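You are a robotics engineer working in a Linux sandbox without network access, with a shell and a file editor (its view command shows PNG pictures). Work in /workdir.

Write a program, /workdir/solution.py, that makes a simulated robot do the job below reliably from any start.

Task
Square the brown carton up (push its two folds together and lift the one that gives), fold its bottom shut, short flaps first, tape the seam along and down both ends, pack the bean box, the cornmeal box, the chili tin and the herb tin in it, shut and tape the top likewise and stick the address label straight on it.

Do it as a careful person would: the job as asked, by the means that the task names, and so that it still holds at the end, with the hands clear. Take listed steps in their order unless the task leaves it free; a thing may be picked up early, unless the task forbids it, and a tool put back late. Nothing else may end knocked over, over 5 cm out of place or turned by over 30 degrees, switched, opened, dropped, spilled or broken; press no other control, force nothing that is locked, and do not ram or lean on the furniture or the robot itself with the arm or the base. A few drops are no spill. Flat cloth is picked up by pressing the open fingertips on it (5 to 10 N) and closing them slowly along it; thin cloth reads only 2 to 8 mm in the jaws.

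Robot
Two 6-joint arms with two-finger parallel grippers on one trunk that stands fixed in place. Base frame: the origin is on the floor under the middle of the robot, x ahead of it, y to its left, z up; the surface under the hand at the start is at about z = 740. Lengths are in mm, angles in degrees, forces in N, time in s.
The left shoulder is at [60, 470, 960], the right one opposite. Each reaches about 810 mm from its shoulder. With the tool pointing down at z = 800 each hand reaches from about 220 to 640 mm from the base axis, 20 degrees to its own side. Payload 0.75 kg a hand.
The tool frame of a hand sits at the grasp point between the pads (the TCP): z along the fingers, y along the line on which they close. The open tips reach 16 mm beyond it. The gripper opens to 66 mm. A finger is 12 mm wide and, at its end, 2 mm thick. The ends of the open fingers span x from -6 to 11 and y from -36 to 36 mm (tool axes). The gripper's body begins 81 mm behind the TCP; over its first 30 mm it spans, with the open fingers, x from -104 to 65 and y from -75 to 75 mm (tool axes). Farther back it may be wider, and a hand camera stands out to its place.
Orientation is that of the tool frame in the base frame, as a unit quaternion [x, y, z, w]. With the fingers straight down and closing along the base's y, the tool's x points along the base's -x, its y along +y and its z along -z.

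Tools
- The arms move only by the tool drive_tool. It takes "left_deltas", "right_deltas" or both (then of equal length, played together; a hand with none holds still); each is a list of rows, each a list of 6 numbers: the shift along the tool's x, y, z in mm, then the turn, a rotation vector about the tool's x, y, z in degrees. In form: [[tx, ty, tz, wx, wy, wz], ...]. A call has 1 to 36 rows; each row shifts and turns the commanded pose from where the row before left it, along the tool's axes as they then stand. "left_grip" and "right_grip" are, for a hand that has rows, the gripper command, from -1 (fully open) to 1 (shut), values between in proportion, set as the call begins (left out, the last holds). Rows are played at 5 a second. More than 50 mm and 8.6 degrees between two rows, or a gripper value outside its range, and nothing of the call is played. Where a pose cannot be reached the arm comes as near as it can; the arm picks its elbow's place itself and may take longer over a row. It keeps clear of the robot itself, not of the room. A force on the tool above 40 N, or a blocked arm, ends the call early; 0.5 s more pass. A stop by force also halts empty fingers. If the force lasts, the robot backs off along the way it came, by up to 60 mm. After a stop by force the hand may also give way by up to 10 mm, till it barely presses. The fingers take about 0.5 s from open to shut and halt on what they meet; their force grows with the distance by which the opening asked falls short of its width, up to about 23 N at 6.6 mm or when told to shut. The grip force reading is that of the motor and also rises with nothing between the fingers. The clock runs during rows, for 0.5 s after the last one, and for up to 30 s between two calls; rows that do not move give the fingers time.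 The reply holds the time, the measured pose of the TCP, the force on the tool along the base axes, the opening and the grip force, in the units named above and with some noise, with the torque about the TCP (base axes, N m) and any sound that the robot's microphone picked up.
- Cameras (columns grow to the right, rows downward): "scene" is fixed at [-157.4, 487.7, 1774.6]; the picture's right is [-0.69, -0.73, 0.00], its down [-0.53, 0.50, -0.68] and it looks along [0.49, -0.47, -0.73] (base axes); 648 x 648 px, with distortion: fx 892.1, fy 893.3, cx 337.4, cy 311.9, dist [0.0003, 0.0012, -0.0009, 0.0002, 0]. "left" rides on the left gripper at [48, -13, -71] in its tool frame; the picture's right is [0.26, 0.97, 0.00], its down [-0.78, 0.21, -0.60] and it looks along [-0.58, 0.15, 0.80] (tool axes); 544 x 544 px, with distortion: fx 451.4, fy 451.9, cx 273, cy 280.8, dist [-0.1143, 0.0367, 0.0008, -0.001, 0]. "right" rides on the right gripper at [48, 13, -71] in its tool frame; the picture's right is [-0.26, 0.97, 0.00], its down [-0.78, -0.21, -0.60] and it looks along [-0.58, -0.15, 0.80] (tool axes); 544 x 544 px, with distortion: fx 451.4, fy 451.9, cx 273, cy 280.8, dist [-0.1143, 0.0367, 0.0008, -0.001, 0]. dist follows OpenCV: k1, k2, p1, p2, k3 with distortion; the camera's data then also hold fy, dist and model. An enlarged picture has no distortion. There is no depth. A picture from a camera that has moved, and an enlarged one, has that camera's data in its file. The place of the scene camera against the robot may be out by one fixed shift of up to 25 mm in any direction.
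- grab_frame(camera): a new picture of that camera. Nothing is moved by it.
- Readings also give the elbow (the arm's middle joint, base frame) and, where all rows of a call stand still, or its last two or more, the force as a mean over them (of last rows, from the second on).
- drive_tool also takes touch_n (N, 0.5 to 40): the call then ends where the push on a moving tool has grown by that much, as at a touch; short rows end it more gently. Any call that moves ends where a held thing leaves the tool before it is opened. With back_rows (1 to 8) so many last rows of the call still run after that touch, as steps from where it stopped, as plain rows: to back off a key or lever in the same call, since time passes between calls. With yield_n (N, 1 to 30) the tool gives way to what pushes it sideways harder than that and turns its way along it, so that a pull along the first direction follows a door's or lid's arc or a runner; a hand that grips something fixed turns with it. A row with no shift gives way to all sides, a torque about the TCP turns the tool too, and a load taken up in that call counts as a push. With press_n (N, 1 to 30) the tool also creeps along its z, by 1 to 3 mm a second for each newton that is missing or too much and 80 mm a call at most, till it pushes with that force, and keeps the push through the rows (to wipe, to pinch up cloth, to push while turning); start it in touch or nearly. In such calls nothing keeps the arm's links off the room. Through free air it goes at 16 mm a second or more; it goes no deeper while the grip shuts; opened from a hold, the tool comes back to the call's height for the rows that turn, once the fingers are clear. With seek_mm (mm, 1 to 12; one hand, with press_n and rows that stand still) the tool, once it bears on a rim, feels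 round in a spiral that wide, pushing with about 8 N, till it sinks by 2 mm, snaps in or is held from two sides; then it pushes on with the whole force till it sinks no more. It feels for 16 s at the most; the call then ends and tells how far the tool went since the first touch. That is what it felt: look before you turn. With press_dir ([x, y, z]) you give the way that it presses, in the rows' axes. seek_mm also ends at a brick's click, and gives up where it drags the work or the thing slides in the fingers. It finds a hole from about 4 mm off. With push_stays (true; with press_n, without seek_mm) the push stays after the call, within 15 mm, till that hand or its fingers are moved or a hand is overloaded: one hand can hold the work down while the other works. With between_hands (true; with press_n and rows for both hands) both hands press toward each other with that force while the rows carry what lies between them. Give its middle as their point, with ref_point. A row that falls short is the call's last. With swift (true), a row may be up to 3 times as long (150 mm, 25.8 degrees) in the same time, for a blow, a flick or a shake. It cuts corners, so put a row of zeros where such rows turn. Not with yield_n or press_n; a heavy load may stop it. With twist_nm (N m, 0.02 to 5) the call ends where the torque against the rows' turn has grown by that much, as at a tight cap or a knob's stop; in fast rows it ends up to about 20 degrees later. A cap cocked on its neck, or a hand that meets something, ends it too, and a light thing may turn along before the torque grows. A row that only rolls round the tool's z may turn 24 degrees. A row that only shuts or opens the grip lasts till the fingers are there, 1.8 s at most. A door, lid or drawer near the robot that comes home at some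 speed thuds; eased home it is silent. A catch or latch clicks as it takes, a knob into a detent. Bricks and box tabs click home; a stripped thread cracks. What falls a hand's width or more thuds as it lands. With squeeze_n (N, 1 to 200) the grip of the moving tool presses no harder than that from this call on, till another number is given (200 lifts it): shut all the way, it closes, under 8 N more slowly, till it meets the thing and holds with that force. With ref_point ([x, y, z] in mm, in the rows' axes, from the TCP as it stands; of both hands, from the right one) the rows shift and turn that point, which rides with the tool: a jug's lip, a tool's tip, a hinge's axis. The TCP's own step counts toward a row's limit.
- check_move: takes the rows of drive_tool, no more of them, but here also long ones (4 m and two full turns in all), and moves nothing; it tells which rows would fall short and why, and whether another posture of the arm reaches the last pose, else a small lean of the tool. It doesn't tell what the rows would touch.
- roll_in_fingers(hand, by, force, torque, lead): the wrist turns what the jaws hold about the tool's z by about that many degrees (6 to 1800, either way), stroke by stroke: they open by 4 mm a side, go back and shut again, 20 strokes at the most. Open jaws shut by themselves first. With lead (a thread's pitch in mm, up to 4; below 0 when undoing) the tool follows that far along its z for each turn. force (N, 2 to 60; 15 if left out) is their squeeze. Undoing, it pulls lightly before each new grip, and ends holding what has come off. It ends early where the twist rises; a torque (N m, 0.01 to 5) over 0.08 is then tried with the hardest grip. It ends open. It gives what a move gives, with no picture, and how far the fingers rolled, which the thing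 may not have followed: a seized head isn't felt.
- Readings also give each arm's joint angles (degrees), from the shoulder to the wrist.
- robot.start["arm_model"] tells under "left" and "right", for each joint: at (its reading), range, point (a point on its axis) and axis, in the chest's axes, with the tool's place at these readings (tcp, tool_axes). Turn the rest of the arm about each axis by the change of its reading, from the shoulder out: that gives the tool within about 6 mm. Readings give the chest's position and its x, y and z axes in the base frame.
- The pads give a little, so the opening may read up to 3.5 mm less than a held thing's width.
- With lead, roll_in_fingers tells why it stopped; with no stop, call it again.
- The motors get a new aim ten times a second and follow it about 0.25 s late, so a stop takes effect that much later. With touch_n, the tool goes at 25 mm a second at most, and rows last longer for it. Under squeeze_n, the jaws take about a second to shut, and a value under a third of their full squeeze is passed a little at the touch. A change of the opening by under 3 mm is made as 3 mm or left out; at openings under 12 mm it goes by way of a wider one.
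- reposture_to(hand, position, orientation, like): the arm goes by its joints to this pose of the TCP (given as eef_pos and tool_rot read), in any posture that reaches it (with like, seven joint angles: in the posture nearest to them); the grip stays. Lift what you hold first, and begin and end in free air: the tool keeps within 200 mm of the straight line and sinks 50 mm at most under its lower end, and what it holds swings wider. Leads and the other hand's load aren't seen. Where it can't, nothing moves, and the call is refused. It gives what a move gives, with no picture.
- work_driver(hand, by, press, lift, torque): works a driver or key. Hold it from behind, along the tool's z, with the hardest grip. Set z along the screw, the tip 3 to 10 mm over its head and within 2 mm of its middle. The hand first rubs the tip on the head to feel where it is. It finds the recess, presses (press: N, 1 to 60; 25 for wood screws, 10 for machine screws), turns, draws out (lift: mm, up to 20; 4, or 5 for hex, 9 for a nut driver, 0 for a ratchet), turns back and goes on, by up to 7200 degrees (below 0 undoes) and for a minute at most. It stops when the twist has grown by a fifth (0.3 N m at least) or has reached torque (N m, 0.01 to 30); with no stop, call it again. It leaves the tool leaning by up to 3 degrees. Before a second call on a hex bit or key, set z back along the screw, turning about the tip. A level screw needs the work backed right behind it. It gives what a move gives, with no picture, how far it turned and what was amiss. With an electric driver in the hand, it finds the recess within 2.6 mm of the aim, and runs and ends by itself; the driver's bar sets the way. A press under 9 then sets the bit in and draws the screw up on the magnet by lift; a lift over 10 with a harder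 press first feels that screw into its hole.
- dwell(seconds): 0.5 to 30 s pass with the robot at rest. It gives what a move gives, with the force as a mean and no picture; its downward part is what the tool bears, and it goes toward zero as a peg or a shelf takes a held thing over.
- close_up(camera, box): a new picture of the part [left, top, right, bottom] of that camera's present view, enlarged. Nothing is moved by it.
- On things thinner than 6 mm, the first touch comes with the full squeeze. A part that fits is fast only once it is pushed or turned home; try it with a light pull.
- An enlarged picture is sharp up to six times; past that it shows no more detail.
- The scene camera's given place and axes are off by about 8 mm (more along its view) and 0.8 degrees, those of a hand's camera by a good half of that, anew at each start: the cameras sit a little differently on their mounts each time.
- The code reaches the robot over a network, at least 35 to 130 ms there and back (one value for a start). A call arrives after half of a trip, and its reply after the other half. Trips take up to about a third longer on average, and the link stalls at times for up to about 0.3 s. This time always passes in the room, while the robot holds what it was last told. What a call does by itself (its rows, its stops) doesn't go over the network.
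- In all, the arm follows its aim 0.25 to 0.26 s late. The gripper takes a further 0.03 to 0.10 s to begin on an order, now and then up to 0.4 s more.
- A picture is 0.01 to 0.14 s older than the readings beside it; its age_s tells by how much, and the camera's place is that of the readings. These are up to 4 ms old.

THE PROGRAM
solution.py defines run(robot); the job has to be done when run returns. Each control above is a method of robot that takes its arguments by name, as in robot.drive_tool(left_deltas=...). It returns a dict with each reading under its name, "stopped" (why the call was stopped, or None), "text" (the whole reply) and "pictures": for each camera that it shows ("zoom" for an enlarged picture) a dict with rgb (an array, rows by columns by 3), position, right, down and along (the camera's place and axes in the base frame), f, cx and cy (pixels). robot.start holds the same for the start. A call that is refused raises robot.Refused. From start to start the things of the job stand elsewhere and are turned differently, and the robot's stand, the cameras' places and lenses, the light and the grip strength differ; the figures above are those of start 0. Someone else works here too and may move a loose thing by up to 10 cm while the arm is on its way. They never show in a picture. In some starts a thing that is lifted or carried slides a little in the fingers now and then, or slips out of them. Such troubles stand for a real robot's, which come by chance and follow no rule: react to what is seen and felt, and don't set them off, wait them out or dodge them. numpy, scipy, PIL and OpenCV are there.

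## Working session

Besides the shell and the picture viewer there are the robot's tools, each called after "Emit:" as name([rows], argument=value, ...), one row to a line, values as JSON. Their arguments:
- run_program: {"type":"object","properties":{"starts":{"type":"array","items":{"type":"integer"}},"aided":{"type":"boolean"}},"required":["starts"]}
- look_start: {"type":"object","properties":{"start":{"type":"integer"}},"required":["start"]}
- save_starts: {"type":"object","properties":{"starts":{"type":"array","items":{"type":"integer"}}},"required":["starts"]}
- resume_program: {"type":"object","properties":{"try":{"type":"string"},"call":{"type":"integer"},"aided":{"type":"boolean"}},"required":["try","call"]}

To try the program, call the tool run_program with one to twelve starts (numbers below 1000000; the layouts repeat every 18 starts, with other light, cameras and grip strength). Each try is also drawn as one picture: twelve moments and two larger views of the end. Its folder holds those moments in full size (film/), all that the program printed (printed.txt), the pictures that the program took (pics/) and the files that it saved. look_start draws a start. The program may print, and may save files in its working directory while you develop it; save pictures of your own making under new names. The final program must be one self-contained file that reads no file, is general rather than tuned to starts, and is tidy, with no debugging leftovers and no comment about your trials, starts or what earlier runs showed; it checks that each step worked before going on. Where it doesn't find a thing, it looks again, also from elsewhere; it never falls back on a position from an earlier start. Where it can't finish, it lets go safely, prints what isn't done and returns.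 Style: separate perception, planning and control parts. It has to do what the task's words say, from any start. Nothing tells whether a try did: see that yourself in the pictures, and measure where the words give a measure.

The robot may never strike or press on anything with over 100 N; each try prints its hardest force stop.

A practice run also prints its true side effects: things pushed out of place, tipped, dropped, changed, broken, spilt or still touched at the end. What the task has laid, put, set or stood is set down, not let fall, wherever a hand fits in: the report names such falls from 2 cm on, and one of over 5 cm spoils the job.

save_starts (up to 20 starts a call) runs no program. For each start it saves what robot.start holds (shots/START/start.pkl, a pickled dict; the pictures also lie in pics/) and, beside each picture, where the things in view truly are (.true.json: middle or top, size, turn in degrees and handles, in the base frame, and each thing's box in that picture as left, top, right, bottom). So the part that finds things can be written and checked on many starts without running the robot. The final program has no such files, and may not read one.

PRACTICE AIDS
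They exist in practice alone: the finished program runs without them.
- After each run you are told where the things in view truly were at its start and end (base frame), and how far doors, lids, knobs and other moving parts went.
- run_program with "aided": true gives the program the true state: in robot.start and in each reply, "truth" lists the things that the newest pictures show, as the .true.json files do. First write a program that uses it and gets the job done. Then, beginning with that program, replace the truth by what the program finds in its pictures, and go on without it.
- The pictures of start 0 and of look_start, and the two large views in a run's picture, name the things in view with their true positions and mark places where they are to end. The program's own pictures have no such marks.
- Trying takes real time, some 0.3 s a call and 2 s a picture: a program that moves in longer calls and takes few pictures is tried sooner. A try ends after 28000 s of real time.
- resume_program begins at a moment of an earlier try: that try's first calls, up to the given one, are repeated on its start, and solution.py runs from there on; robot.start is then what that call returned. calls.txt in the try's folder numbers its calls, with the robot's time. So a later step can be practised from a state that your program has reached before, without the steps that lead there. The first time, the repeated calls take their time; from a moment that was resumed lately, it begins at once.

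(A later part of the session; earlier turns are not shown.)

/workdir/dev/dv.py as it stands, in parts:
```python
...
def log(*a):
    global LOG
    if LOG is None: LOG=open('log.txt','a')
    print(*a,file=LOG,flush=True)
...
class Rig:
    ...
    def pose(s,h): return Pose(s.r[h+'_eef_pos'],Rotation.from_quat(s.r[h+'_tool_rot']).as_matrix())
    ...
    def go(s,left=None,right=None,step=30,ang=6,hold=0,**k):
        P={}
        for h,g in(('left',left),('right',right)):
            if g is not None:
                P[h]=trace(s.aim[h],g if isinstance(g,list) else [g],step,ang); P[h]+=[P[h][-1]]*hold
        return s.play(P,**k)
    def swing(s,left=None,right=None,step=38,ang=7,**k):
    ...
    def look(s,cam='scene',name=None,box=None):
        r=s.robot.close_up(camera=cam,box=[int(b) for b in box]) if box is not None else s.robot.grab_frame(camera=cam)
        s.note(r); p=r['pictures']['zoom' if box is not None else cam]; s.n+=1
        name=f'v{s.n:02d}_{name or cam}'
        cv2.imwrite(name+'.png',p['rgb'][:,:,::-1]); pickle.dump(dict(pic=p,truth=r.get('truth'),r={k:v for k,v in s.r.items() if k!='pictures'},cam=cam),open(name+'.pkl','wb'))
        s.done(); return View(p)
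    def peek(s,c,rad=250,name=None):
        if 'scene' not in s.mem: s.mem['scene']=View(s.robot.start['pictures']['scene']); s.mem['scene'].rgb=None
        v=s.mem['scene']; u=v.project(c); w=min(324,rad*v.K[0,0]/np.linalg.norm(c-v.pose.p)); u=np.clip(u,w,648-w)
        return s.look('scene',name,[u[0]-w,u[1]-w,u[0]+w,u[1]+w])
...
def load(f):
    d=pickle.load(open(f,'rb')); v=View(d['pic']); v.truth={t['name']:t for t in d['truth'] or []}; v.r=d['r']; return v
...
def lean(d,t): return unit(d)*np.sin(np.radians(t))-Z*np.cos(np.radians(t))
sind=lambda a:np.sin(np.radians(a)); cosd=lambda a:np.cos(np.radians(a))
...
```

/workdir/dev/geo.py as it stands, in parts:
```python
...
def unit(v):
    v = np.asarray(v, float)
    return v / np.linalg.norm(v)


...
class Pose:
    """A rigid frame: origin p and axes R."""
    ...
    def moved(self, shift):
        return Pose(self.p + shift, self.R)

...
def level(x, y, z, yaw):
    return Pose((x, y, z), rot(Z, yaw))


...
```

View /workdir/pics/a.jpg

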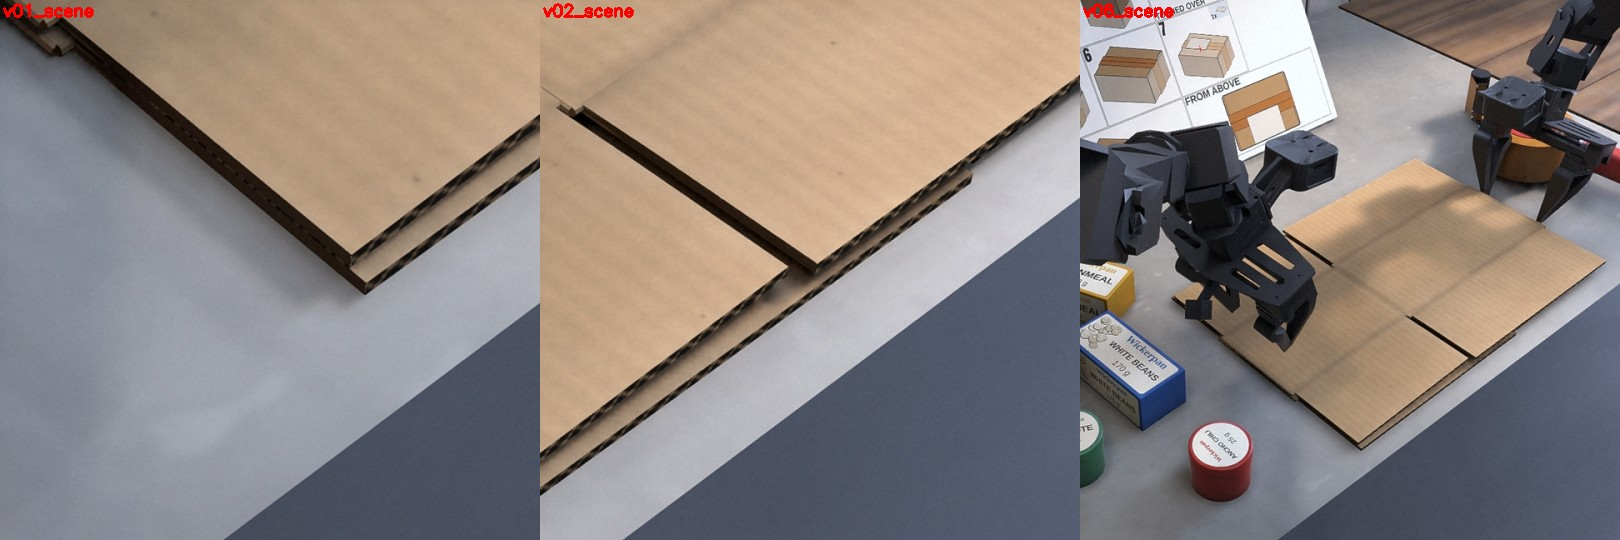

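```bash
cd /workdir && ls && ls runs && cat dev/geo.py dev/kin.py dev/dv.py dev/exp.py
```

```text
dev
last
pics
py
runs
shots
solution.py
start0
002_start11
003_start11
004_start11
005_start4
006_start11
007_start11
008_start11
009_start11
010_start11
011_start11
012_start11
013_start11
014_start11
015_start11
import numpy as np
import cv2
from scipy.spatial.transform import Rotation

X, Y, Z = np.eye(3)
HANDS = ("left", "right")


def vec(*a):
    return np.array(a, float)


def unit(v):
    v = np.asarray(v, float)
    return v / np.linalg.norm(v)


def wrap(a, period=360.0):
    return (a + period / 2) % period - period / 2


def rot(axis, degrees):
    return Rotation.from_rotvec(unit(axis) * degrees, degrees=True).as_matrix()


def rotvec(R):
    return Rotation.from_matrix(R).as_rotvec(degrees=True)


def from_rotvec(v):
    return Rotation.from_rotvec(np.array(v, float), degrees=True).as_matrix()


def axes(z, x=None, y=None):
    """Rotation whose z is given and whose x (or y) lies nearest to the hint."""
    z = unit(z)
    if x is None:
        x = np.cross(y, z)
    x = unit(np.asarray(x, float) - z * np.dot(x, z))
    return np.stack([x, np.cross(z, x), z], 1)


class Pose:
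    """A rigid frame: origin p and axes R."""

    def __init__(self, p=(0, 0, 0), R=None):
        self.p = np.array(p, float)
        self.R = np.eye(3) if R is None else np.array(R, float)

    def __matmul__(self, other):
        if isinstance(other, Pose):
            return Pose(self.p + self.R @ other.p, self.R @ other.R)
        return np.asarray(other, float) @ self.R.T + self.p

    def inv(self):
        return Pose(-self.R.T @ self.p, self.R.T)

    def moved(self, shift):
        return Pose(self.p + shift, self.R)

    def ahead(self, distance):
        return self.moved(self.R[:, 2] * distance)

    def turned(self, axis, degrees, about=None):
        about = self.p if about is None else about
        T = rot(axis, degrees)
        return Pose(about + T @ (self.p - about), T @ self.R)

    def blend(self, other, t):
        return Pose(self.p + t * (other.p - self.p), self.R @ from_rotvec(t * rotvec(self.R.T @ other.R)))

    def gap(self, other):
        return np.linalg.norm(other.p - self.p), np.linalg.norm(rotvec(self.R.T @ other.R))

    @property
    def yaw(self):
        return np.degrees(np.arctan2(self.R[1, 0], self.R[0, 0]))


def level(x, y, z, yaw):
    return Pose((x, y, z), rot(Z, yaw))


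class View:
    """A picture with the camera that took it."""

    def __init__(self, picture):
        self.rgb = np.ascontiguousarray(picture["rgb"])
        self.pose = Pose(picture["position"], axes(picture["along"], x=picture["right"]))
        self.K = np.array([[picture["f"], 0, picture["cx"]], [0, picture.get("fy", picture["f"]), picture["cy"]], [0, 0, 1.0]])
        self.dist = np.array(picture.get("dist", np.zeros(5)), float)
        self.size = self.rgb.shape[0]

    def project(self, points):
        q = self.pose.inv() @ np.asarray(points, float)
        depth = np.maximum(q[..., 2], 1e-3)
        x, y = q[..., 0] / depth, q[..., 1] / depth
        k1, k2, p1, p2, _ = self.dist
        r2 = np.minimum(x * x + y * y, 2.0)
        gain = 1 + k1 * r2 + k2 * r2 * r2
        u = x * gain + 2 * p1 * x * y + p2 * (r2 + 2 * x * x)
        v = y * gain + p1 * (r2 + 2 * y * y) + 2 * p2 * x * y
        return np.stack([self.K[0, 0] * u + self.K[0, 2], self.K[1, 1] * v + self.K[1, 2]], -1)

    def rays(self, pixels):
        pixels = np.asarray(pixels, float)
        n = cv2.undistortPoints(pixels.reshape(-1, 1, 2), self.K, self.dist).reshape(-1, 2)
        d = np.c_[n, np.ones(len(n))] @ self.pose.R.T
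        return (d / np.linalg.norm(d, axis=1, keepdims=True)).reshape(pixels.shape[:-1] + (3,))

    def at_height(self, pixels, z):
        d = self.rays(pixels)
        return self.pose.p + d * ((z - self.pose.p[2]) / d[..., 2:3])
from geo import *
SHOULDER = {"left": vec(60, 470, 960), "right": vec(60, -470, 960)}
UPPER, FORE, TOOL, CRANK = 305.9, 300.0, 200.0, 11.3
LIMITS = np.array([[-175, 175], [-104, 70], [2, 178], [-175, 175], [-105, 126], [-175, 175]], float)

def fk(hand, q):
    s = 1 if hand == "right" else -1
    R = rot(Z, s * q[0]); p = SHOULDER[hand]
    elbow = p + R @ rot(Y, q[1] + CRANK) @ Z * UPPER
    R = R @ rot(Y, q[1] + q[2] - 90)
    wrist = elbow + R @ X * FORE
    R = R @ rot(X, s * q[3]) @ rot(Y, q[4]) @ rot(X, s * q[5])
    R = R @ rot(Y, 90)
    return Pose(wrist + R @ Z * TOOL, R), elbow, wrist

def ik(hand, T):
    """Both wrist branches for the elbow-up posture; [] where out of reach."""
    s = 1 if hand == "right" else -1
    w = T.p - T.R[:, 2] * TOOL - SHOULDER[hand]
    d = np.linalg.norm(w)
    if d > UPPER + FORE - 0.5 or d < 60: return []
    yaw = np.degrees(np.arctan2(w[1], w[0]))
    lean = np.degrees(np.arctan2(np.hypot(w[0], w[1]), w[2]))
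    a = np.degrees(np.arccos((UPPER**2 + d*d - FORE**2) / (2 * UPPER * d)))
    b = np.degrees(np.arccos((FORE**2 + d*d - UPPER**2) / (2 * FORE * d)))
    q1 = lean - a - CRANK; q2 = lean + b - q1
    M = (rot(Z, yaw) @ rot(Y, q1 + q2 - 90)).T @ T.R @ rot(Y, -90)
    out = []
    for sg in (1, -1):
        q4 = sg * np.degrees(np.arccos(np.clip(M[0, 0], -1, 1)))
        q3 = np.degrees(np.arctan2(sg * M[1, 0], -sg * M[2, 0]))
        q5 = np.degrees(np.arctan2(sg * M[0, 1], sg * M[0, 2]))
        out.append(vec(s * yaw, q1, q2, s * q3, q4, s * q5))
    return out

def slack(q): return np.minimum(q - LIMITS[:, 0], LIMITS[:, 1] - q).min()
from kin import *
import pickle, os, sys, traceback
np.set_printoptions(precision=1,suppress=True,linewidth=220)
LOG=None
def log(*a):
    global LOG
    if LOG is None: LOG=open('log.txt','a')
    print(*a,file=LOG,flush=True)
DOWN=axes(-Z,x=-X)
FRICTION=vec(.19,.43,.52,.18,.2,.24)
def trace(start,goals,step=30,ang=6):
    out=[]
    for g in goals:
        d,a=start.gap(g); n=max(1,int(np.ceil(max(d/step,a/ang))))
        out+=[start.blend(g,(i+1)/n) for i in range(n)]; start=g
    return out
def jpath(h,q0,q1,step=38,ang=7):
    n=1
    while True:
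        P=[fk(h,q0+(q1-q0)*i/n)[0] for i in range(n+1)]
        if all(a.gap(b)[0]<=step and a.gap(b)[1]<=ang for a,b in zip(P,P[1:])): return P[1:]
        n+=1
def near(h,T,q,m=0):
    S=[x for x in ik(h,T) if slack(x)>m]
    return min(S,key=lambda x:np.abs(x-q).sum()) if S else None
class Rig:
    def __init__(s,robot,resume=None):
        s.robot=robot; s.r=robot.start; s.n=0; s.calls=0; s.truth={}; s.hist={}; s.quiet=False; s.mem={}
        s.aim={h:s.pose(h) for h in HANDS}; s.cmd=dict(s.aim); s.lead={h:np.zeros(6) for h in HANDS}; s.qa={h:s.q(h) for h in HANDS}
        if resume:
            H=pickle.load(open(f'/workdir/runs/{resume[0]}/hist.pkl','rb'))
            s.calls=resume[1]; s.aim,s.cmd,s.lead,s.qa,s.mem=pickle.loads(H[s.calls]); s.hist={k:v for k,v in H.items() if k<=s.calls}
        s.note(robot.start)
    def note(s,r):
        for t in r.get('truth') or []: s.truth[t['name']]=t
    def pose(s,h): return Pose(s.r[h+'_eef_pos'],Rotation.from_quat(s.r[h+'_tool_rot']).as_matrix())
    def q(s,h): return np.delete(np.array(s.r[h+'_joint angles'],float),2)
    def force(s,h): return np.array(s.r.get(h+'_mean force',s.r[h+'_ft_force']),float)
    def done(s):
        s.calls+=1; s.hist[s.calls]=pickle.dumps((s.aim,s.cmd,s.lead,s.qa,s.mem)); pickle.dump(s.hist,open('hist.pkl','wb'))
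    def play(s,paths,grip=None,**k):
        n=max(map(len,paths.values()))
        paths={h:p+[p[-1]]*(n-len(p)) for h,p in paths.items()}
        for h,p in paths.items():
            q=s.qa[h]
            for i,g in enumerate(p):
                q2=near(h,g,q)
                if q2 is None or np.abs(q2-q).max()>45:
                    log('UNREACHABLE',h,i,n,g.p,q,ik(h,g)); raise RuntimeError('unreachable')
                q=q2
        for i in range(0,n,36):
            a=dict(k)
            for h,p in paths.items():
                rows=[]
                for g in p[i:i+36]:
                    q=near(h,g,s.qa[h]); s.lead[h]=np.clip(s.lead[h]+2*(q-s.qa[h]),-FRICTION,FRICTION); s.qa[h]=q; s.aim[h]=g
                    c=fk(h,q+s.lead[h])[0]; d=s.cmd[h].inv()@c; rows.append([*map(float,d.p.round(4)),*map(float,rotvec(d.R).round(4))]); s.cmd[h]=c
                a[h+'_deltas']=rows
                if grip and h in grip: a[h+'_grip']=grip[h]
            s.r=r=s.robot.drive_tool(**a); s.note(r)
            if not s.quiet:
              for h in paths:
                m=s.pose(h)
                log(f"#{s.calls+1} {h[0]}",m.p.round(),'e',m.p-s.aim[h].p,rotvec(m.R@s.aim[h].R.T).round(),'F',s.force(h).round(),'M',r[h+'_moment'],'op',r[h+'_opening'],'q',s.q(h).astype(int))
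            extra={x:r[x] for x in r if x not in('text','time','truth','pictures','stops so far') and not x.startswith(('stopped in','left_','right_','chest','left joints','right joints')) and r[x] is not None}
            if extra: log('   ',str(extra)[:100])
            if r['stopped'] or any('out of reach' in x for x in r) or 'press_n' in k or 'yield_n' in k:
                for h in paths: s.sync(h)
            s.done()
            if r['stopped']: return False
        return True
    def sync(s,h):
        s.cmd[h]=s.aim[h]=s.pose(h); s.lead[h]=np.zeros(6); s.qa[h]=near(h,s.aim[h],s.q(h),-5)
    def go(s,left=None,right=None,step=30,ang=6,hold=0,**k):
        P={}
        for h,g in(('left',left),('right',right)):
            if g is not None:
                P[h]=trace(s.aim[h],g if isinstance(g,list) else [g],step,ang); P[h]+=[P[h][-1]]*hold
        return s.play(P,**k)
    def swing(s,left=None,right=None,step=38,ang=7,**k):
        P={}
        for h,g in(('left',left),('right',right)):
            if g is not None:
                q=s.qa[h]; P[h]=[]
                for t in (g if isinstance(g,list) else [g]):
                    S=[x for x in ik(h,t) if slack(x)>0 and x[4]*q[4]>0] if isinstance(t,Pose) else [t]
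                    if not S: log('UNREACHABLE swing',h,t.p,ik(h,t)); raise RuntimeError('unreachable')
                    P[h]+=jpath(h,q,S[0],step,ang); q=S[0]
        return s.play(P,**k)
    def grip(s,h,v,rows=3,**k): return s.play({h:[s.aim[h]]*rows},grip={h:v},**k)
    def look(s,cam='scene',name=None,box=None):
        r=s.robot.close_up(camera=cam,box=[int(b) for b in box]) if box is not None else s.robot.grab_frame(camera=cam)
        s.note(r); p=r['pictures']['zoom' if box is not None else cam]; s.n+=1
        name=f'v{s.n:02d}_{name or cam}'
        cv2.imwrite(name+'.png',p['rgb'][:,:,::-1]); pickle.dump(dict(pic=p,truth=r.get('truth'),r={k:v for k,v in s.r.items() if k!='pictures'},cam=cam),open(name+'.pkl','wb'))
        s.done(); return View(p)
    def peek(s,c,rad=250,name=None):
        if 'scene' not in s.mem: s.mem['scene']=View(s.robot.start['pictures']['scene']); s.mem['scene'].rgb=None
        v=s.mem['scene']; u=v.project(c); w=min(324,rad*v.K[0,0]/np.linalg.norm(c-v.pose.p)); u=np.clip(u,w,648-w)
        return s.look('scene',name,[u[0]-w,u[1]-w,u[0]+w,u[1]+w])
    def carton(s):
        t=s.truth.get('brown carton',{})
        log('   carton',t.get('centre'),t.get('yaw'),t.get('tilt'),'in',s.truth.get('brown carton inside',{}).get('top'),' '.join(f"{''.join(w[0] for w in k[13:].replace('back','k').split()[:2])}={v['now']:.0f}" for k,v in sorted(s.truth.items()) if 'now' in v))
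    def gun(s):
        t=s.truth.get('red tape gun',{}); log('   gun',t.get('centre'),t.get('yaw'),t.get('tilt'),t.get('handles'),t.get('size'))
def camera_on(h):
    sg=1 if h=='right' else -1
    return Pose((48,13*sg,-71),axes((-.58,-.15*sg,.80),x=(-.26*sg,.97,0)))
def look_at(h,target,direction,dist,xhint):
    d=unit(direction)
    return Pose(np.array(target)-d*dist,axes(d,y=xhint))@camera_on(h).inv()
def load(f):
    d=pickle.load(open(f,'rb')); v=View(d['pic']); v.truth={t['name']:t for t in d['truth'] or []}; v.r=d['r']; return v
def gunframe(g):
    t=g.truth['red tape gun']; return Pose(t['centre'],rot(Z,t['yaw'])@rot(Y,t['tilt']))@Pose((141.5,-50.5,0))
def gunpose(p,d,theta):
    """roller centre p, pull direction d (horizontal), handle raised by theta"""
    d=unit(d); gz=np.cross(Z,d); t=np.radians(theta)
    return Pose(p,axes(gz,x=-d*np.cos(t)-Z*np.sin(t)))
def tip(p,z,x): 
    R=axes(z,x=x); return Pose(np.array(p,float)-R[:,2]*16,R)
def lean(d,t): return unit(d)*np.sin(np.radians(t))-Z*np.cos(np.radians(t))
sind=lambda a:np.sin(np.radians(a)); cosd=lambda a:np.cos(np.radians(a))
def tipof(T): return T@[0,0,16]
from dv import *
def run(robot):
    g=Rig(robot,('013_start11',5)); c=vec(372,-150,800)
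    L=lambda y,z,t=5:tip((366,y,z),lean(-Y,t),Y)
    R=lambda y,z,t=5:tip((372,y,z),lean(Y,t),-Y)
    zl=tipof(g.pose('left'))[2]+2; zr=tipof(g.pose('right'))[2]+1; log(zl,zr)
    def ang():
        g.peek(c,260); t=g.truth; log('   ANG',t['brown carton left wall']['now'],t['brown carton']['centre'],t['brown carton']['tilt'])
    g.peek(vec(260,-10,745),50);g.peek(vec(250,-180,745),70)
    g.go(left=L(0,zl,15),right=R(-385,zr,10),step=5)
    g.go(left=L(8,zl,20),right=R(-380,zr,20),step=5)
    g.go(left=L(-10,zl,20),right=R(-362,zr,20),step=2)
    for h in (10,20,35,55):
        g.go(left=L(-10-h*h/440,zl+h,20),step=2,hold=5); ang()
```

View /workdir/start0/pics/000_scene.png

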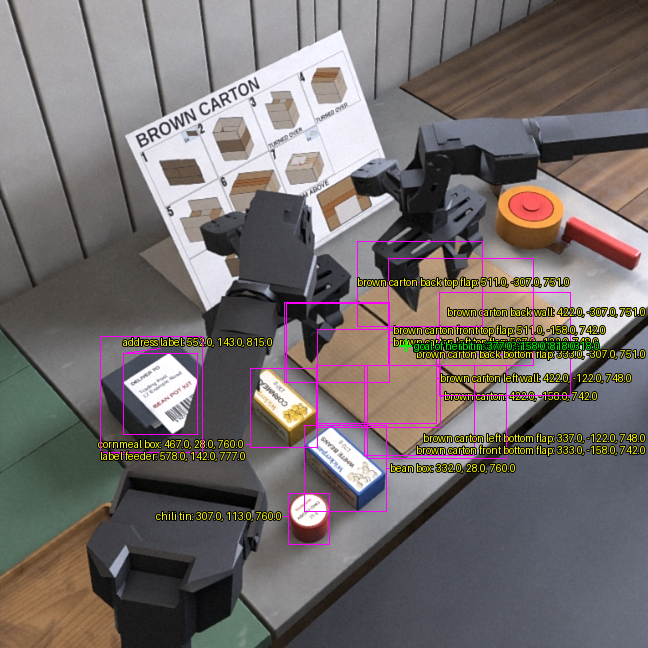

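```bash
cd /workdir && cat > dev/lay.py <<'E'
import json,glob,pickle
from dv import *
for s in range(18):
    T={}
    for f in glob.glob(f'shots/{s}/pics/*.true.json'):
        d=json.load(open(f)); d=d if isinstance(d,list) else d.get('things',d)
        for t in d: T[t['name']]=t
    st=pickle.load(open(f'shots/{s}/start.pkl','rb'))
    def p(n,y=True):
        t=T.get(n)
        if not t: return '   ?   '
        c=t.get('centre') or t.get('top'); return f"({c[0]:.0f},{c[1]:.0f}"+(f",{t.get('yaw',0):.0f})" if y else ')')
    c=T['brown carton']; F=level(*c['centre'],c['yaw'])
    print(s,'car',p('brown carton'),'L',(F@[-110,0,0])[:2].round(),'R',(F@[260,0,0])[:2].round(),'bean',p('bean box'),'corn',p('cornmeal box'),'ch',p('chili tin',0),'he',p('herb tin',0),'gun',p('red tape gun'),'feed',p('label feeder'),'leaf',p('leaflet'),'cam',np.round(st['pictures']['scene']['position']))
E
./py dev/lay.py; ./py -c "
import json
d=json.load(open('shots/11/pics/000_scene.true.json'))
for t in (d if isinstance(d,list) else d['things']): print(t)
" | cut -c1-330
```

```text
0 car (422,-158,-90) L [422. -48.] R [ 422. -418.] bean (332,28,0) corn (467,28,0) ch (307,113) he (442,145) gun    ?    feed (578,142,-90) leaf    ?    cam [-157.  488. 1775.]
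1 car (365,-216,-77) L [ 340. -109.] R [ 423. -469.] bean (518,16,-5) corn (254,-4,1) ch (287,136) he (430,96) gun    ?    feed (561,145,-88) leaf    ?    cam [-159.  438. 1819.]
2 car (372,-157,-90) L [372. -47.] R [ 372. -417.] bean (282,28,0) corn (417,28,0) ch (256,201) he (346,165) gun    ?    feed (528,143,-90) leaf    ?    cam [ 268. -762. 1431.]
3 car (365,-110,-66) L [320. -10.] R [ 471. -348.] bean (329,82,-11) corn (521,149,30) ch (279,164) he (402,196) gun    ?    feed    ?    leaf    ?    cam [ 258. -630. 1567.]
{'name': 'brown carton', 'centre': [372.0, -107.0, 742.0], 'size': [220.0, 101.0, 4.0], 'yaw': -90.0, 'tilt': 0, 'foot_top_z': [740.0, 743.0], 'box': [317, 374, 464, 436]}
{'name': 'bean box', 'centre': [430.0, 91.0, 760.0], 'size': [105.0, 50.0, 40.0], 'yaw': -176.0, 'tilt': 0, 'foot_top_z': [740.0, 780.0], 'box': [211, 365, 301, 454]}
{'name': 'brown carton inside', 'top': [327.0, -107.0, 818.0], 'size': [208.0, 138.0], 'yaw': -90.0}
{'name': 'cornmeal box', 'centre': [554.0, 62.0, 760.0], 'size': [105.0, 50.0, 40.0], 'yaw': -156.0, 'tilt': 0, 'foot_top_z': [740.0, 780.0], 'box': [173, 313, 264, 375]}
{'name': 'chili tin', 'centre': [297.0, 93.0, 760.0], 'size': [50.0, 50.0, 40.0], 'yaw': 0.0, 'tilt': 0, 'foot_top_z': [740.0, 780.0], 'box': [303, 447, 351, 507]}
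{'name': 'herb tin', 'centre': [383.0, 175.0, 760.0], 'size': [50.0, 50.0, 40.0], 'yaw': -113.0, 'tilt': 0, 'foot_top_z': [740.0, 780.0], 'box': [192, 437, 242, 498]}
{'name': 'address label', 'centre': [502.0, 193.0, 815.0], 'size': [76.0, 114.0, 0.0], 'yaw': -90.0, 'tilt': 0, 'foot_top_z': [814.0, 816.0], 'box': [87, 340, 198, 424]}
{'name': 'label feeder', 'centre': [528.0, 193.0, 777.0], 'size': [120.0, 118.0, 75.0], 'yaw': -90.0, 'tilt': 0, 'foot_top_z': [740.0, 815.0], 'box': [60, 324, 205, 462]}
{'name': 'brown carton left bottom flap', 'centre': [287.0, -72.0, 748.0], 'handles': [[257.0, -96.0, 749.0]], 'moves': 'turns', 'axis': [0.0, -1.0, 0.03], 'pivot': [325.0, -72.0, 748.0], 'now': 0.0, 'shut_open': [90.0, 0.0], 'box': [372, 372, 503, 469]}
{'name': 'brown carton left wall', 'centre': [372.0, -72.0, 748.0], 'moves': 'turns', 'axis': [-1.0, 0.0, 0.0], 'pivot': [372.0, -147.0, 749.0], 'now': 2.0, 'shut_open': [90.0, 0.0], 'box': [319, 335, 458, 432]}
{'name': 'brown carton front bottom flap', 'centre': [283.0, -107.0, 742.0], 'handles': [[253.0, -72.0, 742.0]], 'moves': 'turns', 'axis': [0.0, 1.0, 0.0], 'pivot': [321.0, -107.0, 742.0], 'now': 0.0, 'shut_open': [90.0, 0.0], 'box': [376, 375, 541, 473]}
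{'name': 'brown carton back wall', 'centre': [372.0, -257.0, 751.0], 'moves': 'turns', 'axis': [-1.0, 0.0, 0.0], 'pivot': [372.0, -367.0, 749.0], 'now': 178.0, 'shut_open': [90.0, 0.0], 'box': [403, 274, 564, 374]}
{'name': 'brown carton back bottom flap', 'centre': [283.0, -257.0, 751.0], 'handles': [[254.0, -293.0, 751.0]], 'moves': 'turns', 'axis': [0.0, -1.0, 0.0], 'pivot': [321.0, -257.0, 751.0], 'now': 0.0, 'shut_open': [90.0, 0.0], 'box': [462, 307, 608, 406]}
{'name': 'brown carton left top flap', 'centre': [457.0, -72.0, 748.0], 'handles': [[487.0, -72.0, 748.0]], 'moves': 'turns', 'axis': [0.0, 1.0, -0.03], 'pivot': [419.0, -72.0, 748.0], 'now': 0.0, 'shut_open': [90.0, 0.0], 'box': [285, 310, 403, 386]}
{'name': 'brown carton front top flap', 'centre': [461.0, -107.0, 742.0], 'handles': [[491.0, -107.0, 742.0]], 'moves': 'turns', 'axis': [0.0, -1.0, 0.0], 'pivot': [423.0, -107.0, 742.0], 'now': 0.0, 'shut_open': [90.0, 0.0], 'box': [283, 311, 403, 387]}
{'name': 'wooden tray', 'centre': [347.0, 440.0, 752.0], 'size': [210.0, 210.0, 25.0], 'yaw': -90.0, 'tilt': 0, 'foot_top_z': [740.0, 765.0], 'box': [0, 508, 142, 650]}Traceback (most recent call last):
  File "/workdir/dev/lay.py", line 13, in <module>
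    c=T['brown carton']; F=level(*c['centre'],c['yaw'])
      ~^^^^^^^^^^^^^^^^
KeyError: 'brown carton'
```

```bash
cd /workdir && python - <<'E'
s=open('dev/lay.py').read()
s=s.replace("c=T['brown carton']; F=","c=T.get('brown carton',dict(centre=[0,0,0],yaw=0)); F=")
open('dev/lay.py','w').write(s)
E
./py dev/lay.py; ./py -c "
import json
d=json.load(open('shots/2/pics/000_scene.true.json'))
for t in (d if isinstance(d,list) else d['things']):
    if 'flap' not in t['name']: print(t)
" | cut -c1-250
```

```text
0 car (422,-158,-90) L [422. -48.] R [ 422. -418.] bean (332,28,0) corn (467,28,0) ch (307,113) he (442,145) gun    ?    feed (578,142,-90) leaf    ?    cam [-157.  488. 1775.]
1 car (365,-216,-77) L [ 340. -109.] R [ 423. -469.] bean (518,16,-5) corn (254,-4,1) ch (287,136) he (430,96) gun    ?    feed (561,145,-88) leaf    ?    cam [-159.  438. 1819.]
2 car (372,-157,-90) L [372. -47.] R [ 372. -417.] bean (282,28,0) corn (417,28,0) ch (256,201) he (346,165) gun    ?    feed (528,143,-90) leaf    ?    cam [ 268. -762. 1431.]
3 car (365,-110,-66) L [320. -10.] R [ 471. -348.] bean (329,82,-11) corn (521,149,30) ch (279,164) he (402,196) gun    ?    feed    ?    leaf    ?    cam [ 258. -630. 1567.]
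4 car    ?    L [-110.    0.] R [260.   0.] bean (255,-3,-8) corn (392,-54,1) ch (574,-107) he (253,78) gun    ?    feed (583,98,-95) leaf    ?    cam [ 231. -862. 1424.]
5 car (422,-258,-90) L [ 422. -148.] R [ 422. -518.] bean (341,-88,34) corn (589,-109,-98) ch (325,66) he (412,49) gun    ?    feed (578,42,-90) leaf    ?    cam [  67.  252. 1531.]
6 car (348,-165,-91) L [350. -55.] R [ 343. -425.] bean (293,29,0) corn (432,4,0) ch (451,149) he (284,175) gun    ?    feed    ?    leaf    ?    cam [ 288. -669. 1507.]
7 car (436,-179,-114) L [481. -79.] R [ 330. -417.] bean (323,-5,1) corn (574,22,-19) ch (454,194) he (465,45) gun    ?    feed    ?    leaf    ?    cam [  95. -780. 1405.]
8 car (358,-148,-72) L [324. -43.] R [ 438. -395.] bean (332,81,31) corn (551,53,-38) ch (286,200) he (469,187) gun    ?    feed (599,202,-89) leaf    ?    cam [ 248. -730. 1375.]
9 car (389,-235,-118) L [ 441. -138.] R [ 267. -465.] bean (282,-37,-14) corn (427,-15,56) ch (262,57) he (442,104) gun    ?    feed    ?    leaf    ?    cam [ 164. -789. 1462.]
10 car (372,-158,-90) L [372. -48.] R [ 372. -418.] bean (279,132,-108) corn (417,28,0) ch (519,-1) he (386,141) gun    ?    feed (528,142,-90) leaf    ?    cam [  -7.  240. 1593.]
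11 car (372,-107,-90) L [372.   3.] R [ 372. -367.] bean (430,91,-176) corn (554,62,-156) ch (297,93) he (383,175) gun    ?    feed (528,193,-90) leaf    ?    cam [ -98.  409. 1378.]
12 car    ?    L [-110.    0.] R [260.   0.] bean (263,51,-32) corn (425,3,179) ch (257,-51) he (534,-2) gun    ?    feed (432,129,-74) leaf    ?    cam [   8. -769. 1406.]
13 car (372,-58,-90) L [372.  52.] R [ 372. -318.] bean (282,128,0) corn (417,128,0) ch (257,213) he (383,266) gun    ?    feed    ?    leaf    ?    cam [-545. -960. 1836.]
14 car    ?    L [-110.    0.] R [260.   0.] bean (282,-72,0) corn (417,-72,0) ch (369,49) he (274,86) gun    ?    feed (528,42,-90) leaf (731,-322,-90) cam [  36. -833. 1396.]
15 car (342,-76,-80) L [323.  32.] R [ 387. -332.] bean (298,265,177) corn (434,122,-8) ch (402,212) he (252,125) gun    ?    feed    ?    leaf    ?    cam [-464. -733. 2124.]
16 car (422,-208,-90) L [422. -98.] R [ 422. -468.] bean (332,-22,0) corn (482,-36,-82) ch (333,154) he (457,143) gun    ?    feed (578,92,-90) leaf    ?    cam [ 275. -647. 1589.]
17 car (416,-167,-104) L [443. -60.] R [ 353. -419.] bean (264,9,3) corn (405,50,-48) ch (236,88) he (397,164) gun    ?    feed    ?    leaf    ?    cam [ 254. -646. 1583.]
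{'name': 'brown carton', 'centre': [372.0, -157.0, 742.0], 'size': [220.0, 101.0, 4.0], 'yaw': -90.0, 'tilt': 0, 'foot_top_z': [740.0, 743.0]}
{'name': 'bean box', 'centre': [282.0, 28.0, 760.0], 'size': [105.0, 50.0, 40.0], 'yaw': 0.0, 'tilt': 0, 'foot_top_z': [740.0, 780.0], 'box': [194, 279, 271, 330]}
{'name': 'brown carton inside', 'top': [327.0, -157.0, 818.0], 'size': [208.0, 138.0], 'yaw': -90.0}
{'name': 'cornmeal box', 'centre': [417.0, 28.0, 760.0], 'size': [105.0, 50.0, 40.0], 'yaw': 0.0, 'tilt': 0, 'foot_top_z': [740.0, 780.0], 'box': [284, 268, 357, 317]}
{'name': 'chili tin', 'centre': [256.0, 201.0, 760.0], 'size': [50.0, 50.0, 40.0], 'yaw': -3.0, 'tilt': 0, 'foot_top_z': [740.0, 780.0], 'box': [189, 224, 221, 260]}
{'name': 'herb tin', 'centre': [346.0, 165.0, 760.0], 'size': [50.0, 50.0, 40.0], 'yaw': -170.0, 'tilt': 0, 'foot_top_z': [740.0, 780.0], 'box': [245, 229, 277, 265]}
{'name': 'address label', 'centre': [502.0, 143.0, 815.0], 'size': [76.0, 114.0, 0.0], 'yaw': -90.0, 'tilt': 0, 'foot_top_z': [814.0, 816.0], 'box': [317, 199, 396, 232]}
{'name': 'brown carton left wall', 'centre': [372.0, -122.0, 748.0], 'moves': 'turns', 'axis': [-1.0, 0.0, 0.0], 'pivot': [372.0, -197.0, 749.0], 'now': 2.0, 'shut_open': [90.0, 0.0], 'box': [269, 329, 358, 414]}
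{'name': 'brown carton back wall', 'centre': [372.0, -307.0, 751.0], 'moves': 'turns', 'axis': [-1.0, 0.0, 0.0], 'pivot': [372.0, -417.0, 749.0], 'now': 178.0, 'shut_open': [90.0, 0.0], 'box': [283, 401, 413, 574]}
{'name': 'label feeder', 'centre': [528.0, 143.0, 777.0], 'size': [120.0, 118.0, 75.0], 'yaw': -90.0, 'tilt': 0, 'foot_top_z': [740.0, 815.0], 'box': [330, 191, 416, 274]}
```

```bash
cd /workdir && cat >> dev/dv.py <<'E'
def hook(p,d,t,half=33):
    """open hand, inner face of the outer finger faces d (horizontal), tip edge at p, tool leaning t toward d; camera side chosen by sgn"""
    d=unit(d); z=lean(d,t); y=unit(d*cosd(t)+Z*sind(t)); x=np.cross(y,z); s=1
    if x[0]>0: x,y,s=-x,-y,-1
    R=np.stack([x,y,z],1)
    return Pose(np.array(p,float)-R@vec(2.5,-s*half,16),R)
def hooktip(T,d,half=33):
    s=1 if T.R[:,1]@d>0 else -1
    return T@vec(2.5,-s*half,16)
def settle(g,goals,n=2,gain=1.0,**k):
    """go and correct the read error"""
    off={h:np.zeros(3) for h in goals}
    g.go(**goals,**k)
    for i in range(n):
        for h in goals: off[h]+=gain*(goals[h].p-g.pose(h).p)
        g.go(**{h:goals[h].moved(off[h]) for h in goals},hold=1)
    return off
E
cat > dev/exp.py <<'E'
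from dv import *
def run(robot):
    g=Rig(robot); c=vec(372,-150,800)
    L=lambda y,z,t=15:hook((372,y,z),-Y,t)
    R=lambda y,z,t=15:hook((372,y,z),Y,t)
    g.swing(left=L(16,860),right=R(-382,860))
    g.go(left=L(16,765),right=R(-382,765))
    g.peek(c,300)
    g.go(left=L(16,725),step=2,touch_n=3); zl=hooktip(g.pose('left'),-Y)[2]
    g.go(right=R(-382,725),step=2,touch_n=3); zr=hooktip(g.pose('right'),Y)[2]
    log(zl,zr); g.mem['z']=(zl,zr)
    g.go(left=L(16,zl+15),right=R(-382,zr+20),step=5)
    g.peek(vec(372,0,750),80); g.peek(vec(372,-367,750),80)
    g.look('left');g.look('right')
E
```

```text
(no output)
```

Emit:
run_program(starts=[11], aided=true)

```text
start 11: the program ran to its end; ended at 13 s after 10 calls; force stops 0; side effects: none; picture: runs/016_start11/film.png
truly, at the start (base frame, mm): brown carton middle [372.0, -107.0, 742.0], turned -90.0 degrees; bean box middle [430.0, 91.0, 760.0], turned -176.0 degrees; brown carton inside top [327.0, -107.0, 818.0], turned -90.0 degrees; cornmeal box middle [554.0, 62.0, 760.0], turned -156.0 degrees; chili tin middle [297.0, 93.0, 760.0], turned 0.0 degrees; herb tin middle [383.0, 175.0, 760.0], turned -113.0 degrees; address label middle [502.0, 193.0, 815.0], turned -90.0 degrees; label feeder middle [528.0, 193.0, 777.0], turned -90.0 degrees; brown carton left bottom flap middle [287.0, -72.0, 748.0], turned to 0.0 degrees (shut 90.0, open 0.0); brown carton left wall middle [372.0, -72.0, 748.0], turned to 2.0 degrees (shut 90.0, open 0.0); brown carton front bottom flap middle [283.0, -107.0, 742.0], turned to 0.0 degrees (shut 90.0, open 0.0); brown carton back wall middle [372.0, -257.0, 751.0], turned to 178.0 degrees (shut 90.0, open 0.0); brown carton back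 bottom flap middle [283.0, -257.0, 751.0], turned to 0.0 degrees (shut 90.0, open 0.0); brown carton left top flap middle [457.0, -72.0, 748.0], turned to 0.0 degrees (shut 90.0, open 0.0); brown carton front top flap middle [461.0, -107.0, 742.0], turned to 0.0 degrees (shut 90.0, open 0.0); wooden tray middle [347.0, 440.0, 752.0], turned -90.0 degrees
truly, at the end (base frame, mm): brown carton middle [372.0, -107.0, 742.0], turned -90.0 degrees; bean box middle [430.0, 91.0, 760.0], turned -176.0 degrees; brown carton inside top [327.0, -107.0, 818.0], turned -90.0 degrees; cornmeal box middle [554.0, 62.0, 760.0], turned -156.0 degrees; chili tin middle [297.0, 93.0, 760.0], turned 0.0 degrees; herb tin middle [383.0, 175.0, 760.0], turned -113.0 degrees; address label middle [502.0, 193.0, 815.0], turned -90.0 degrees; brown carton left wall middle [372.0, -72.0, 748.0], turned to 2.0 degrees (shut 90.0, open 0.0); brown carton back wall middle [372.0, -257.0, 751.0], turned to 178.0 degrees (shut 90.0, open 0.0); brown carton left top flap middle [457.0, -72.0, 748.0], turned to 0.0 degrees (shut 90.0, open 0.0); brown carton left bottom flap middle [287.0, -72.0, 748.0], turned to 0.0 degrees (shut 90.0, open 0.0); brown carton back bottom flap middle [283.0, -257.0, 751.0], turned to 0.0 degrees (shut 90.0, open 0.0); brown carton front top flap middle [461.0, -107.0, 742.0], turned to 0.0 degrees (shut 90.0, open 0.0); brown carton front bottom flap middle [283.0, -107.0, 742.0], turned to 0.0 degrees (shut 90.0, open 0.0); brown carton back top flap middle [461.0, -257.0, 751.0], turned to 0.0 degrees (shut 90.0, open 0.0); red tape gun middle [391.0, -495.0, 769.0], turned 5.0 degrees
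truly, parts that move: brown carton left bottom flap turns from 90 (shut) to 0 (open) degrees: 0 at the start, 0 to 0 on the way, 0 at the end; brown carton left wall turns from 90 (shut) to 0 (open) degrees: 2 at the start, 2 to 2 on the way, 2 at the end; brown carton front bottom flap turns from 90 (shut) to 0 (open) degrees: 0 at the start, 0 to 0 on the way, 0 at the end; brown carton back wall turns from 90 (shut) to 0 (open) degrees: 178 at the start, 178 to 178 on the way, 178 at the end; brown carton back bottom flap turns from 90 (shut) to 0 (open) degrees: 0 at the start, 0 to 0 on the way, 0 at the end; brown carton left top flap turns from 90 (shut) to 0 (open) degrees: 0 at the start, 0 to 0 on the way, 0 at the end; brown carton front top flap turns from 90 (shut) to 0 (open) degrees: 0 at the start, 0 to 0 on the way, 0 at the end; brown carton back top flap turns from 90 (shut) to 0 (open) degrees: 0 at the start, 0 to 0 on the way, 0 at the end
```

```bash
cd /workdir && ./last 3 540
```

```text
/workdir/runs/016_start11
#1 l [374. -13. 883.] e [-0.3 -1.  -0.6] [ 1. -1. -0.] F [-3.  6.  1.] M [0.06, 0.02, -0.05] op 66.1 q [54 41 62  8 64 51]
#1 r [ 373. -354.  883.] e [-1.7  0.2 -1. ] [1. 0. 0.] F [ 3.  0. -1.] M [-0.01, 0.03, 0.05] op 66.1 q [ 11   3 123  19  52  -1]
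#2 l [374. -12. 790.] e [-0.8 -0.6  0.5] [ 1. -0. -0.] F [ 1. -1.  2.] M [0.05, 0.02, 0.02] op 66.1 q [54 48 67 10 52 48]
#2 r [ 374. -353.  789.] e [-1.   1.1  0.4] [1. 0. 0.] F [1. 0. 1.] M [-0.01, 0.02, 0.0] op 66.1 q [ 11  17 127  28  35 -12]
#4 l [373. -11. 762.] e [-1.5  0.7 12.6] [ 1. -0. -0.] F [-1.  1.  0.] M [-0.03, -0.08, 0.0] op 65.8 q [54 51 67 10 49 47]
    {'stopped': "stopped in row 15 (left hand): the force on the tool changed by as much as was asked; t
#5 r [ 375. -352.  767.] e [ 0.5  2.  17.6] [ 1. -0. -0.] F [1. 1. 1.] M [-0.06, -0.04, 0.09] op 65.8 q [ 11  21 127  31  31 -16]
    {'stopped': "stopped in row 15 (right hand): the force on the tool changed by as much as was asked; 
737.9065741327951 742.0091196820772
#6 l [371. -11. 771.] e [-3.1  0.6 -6.2] [ 1.  0. -0.] F [ 4. -4. -2.] M [0.01, -0.07, -0.05] op 66.1 q [54 50 67 11 51 47]
#6 r [ 371. -355.  784.] e [-3.1 -0.7 -2.4] [-0.  1.  0.] F [-0. -1. -4.] M [-0.02, -0.05, 0.02] op 66.1 q [ 11  18 127  26  34 -10]
```

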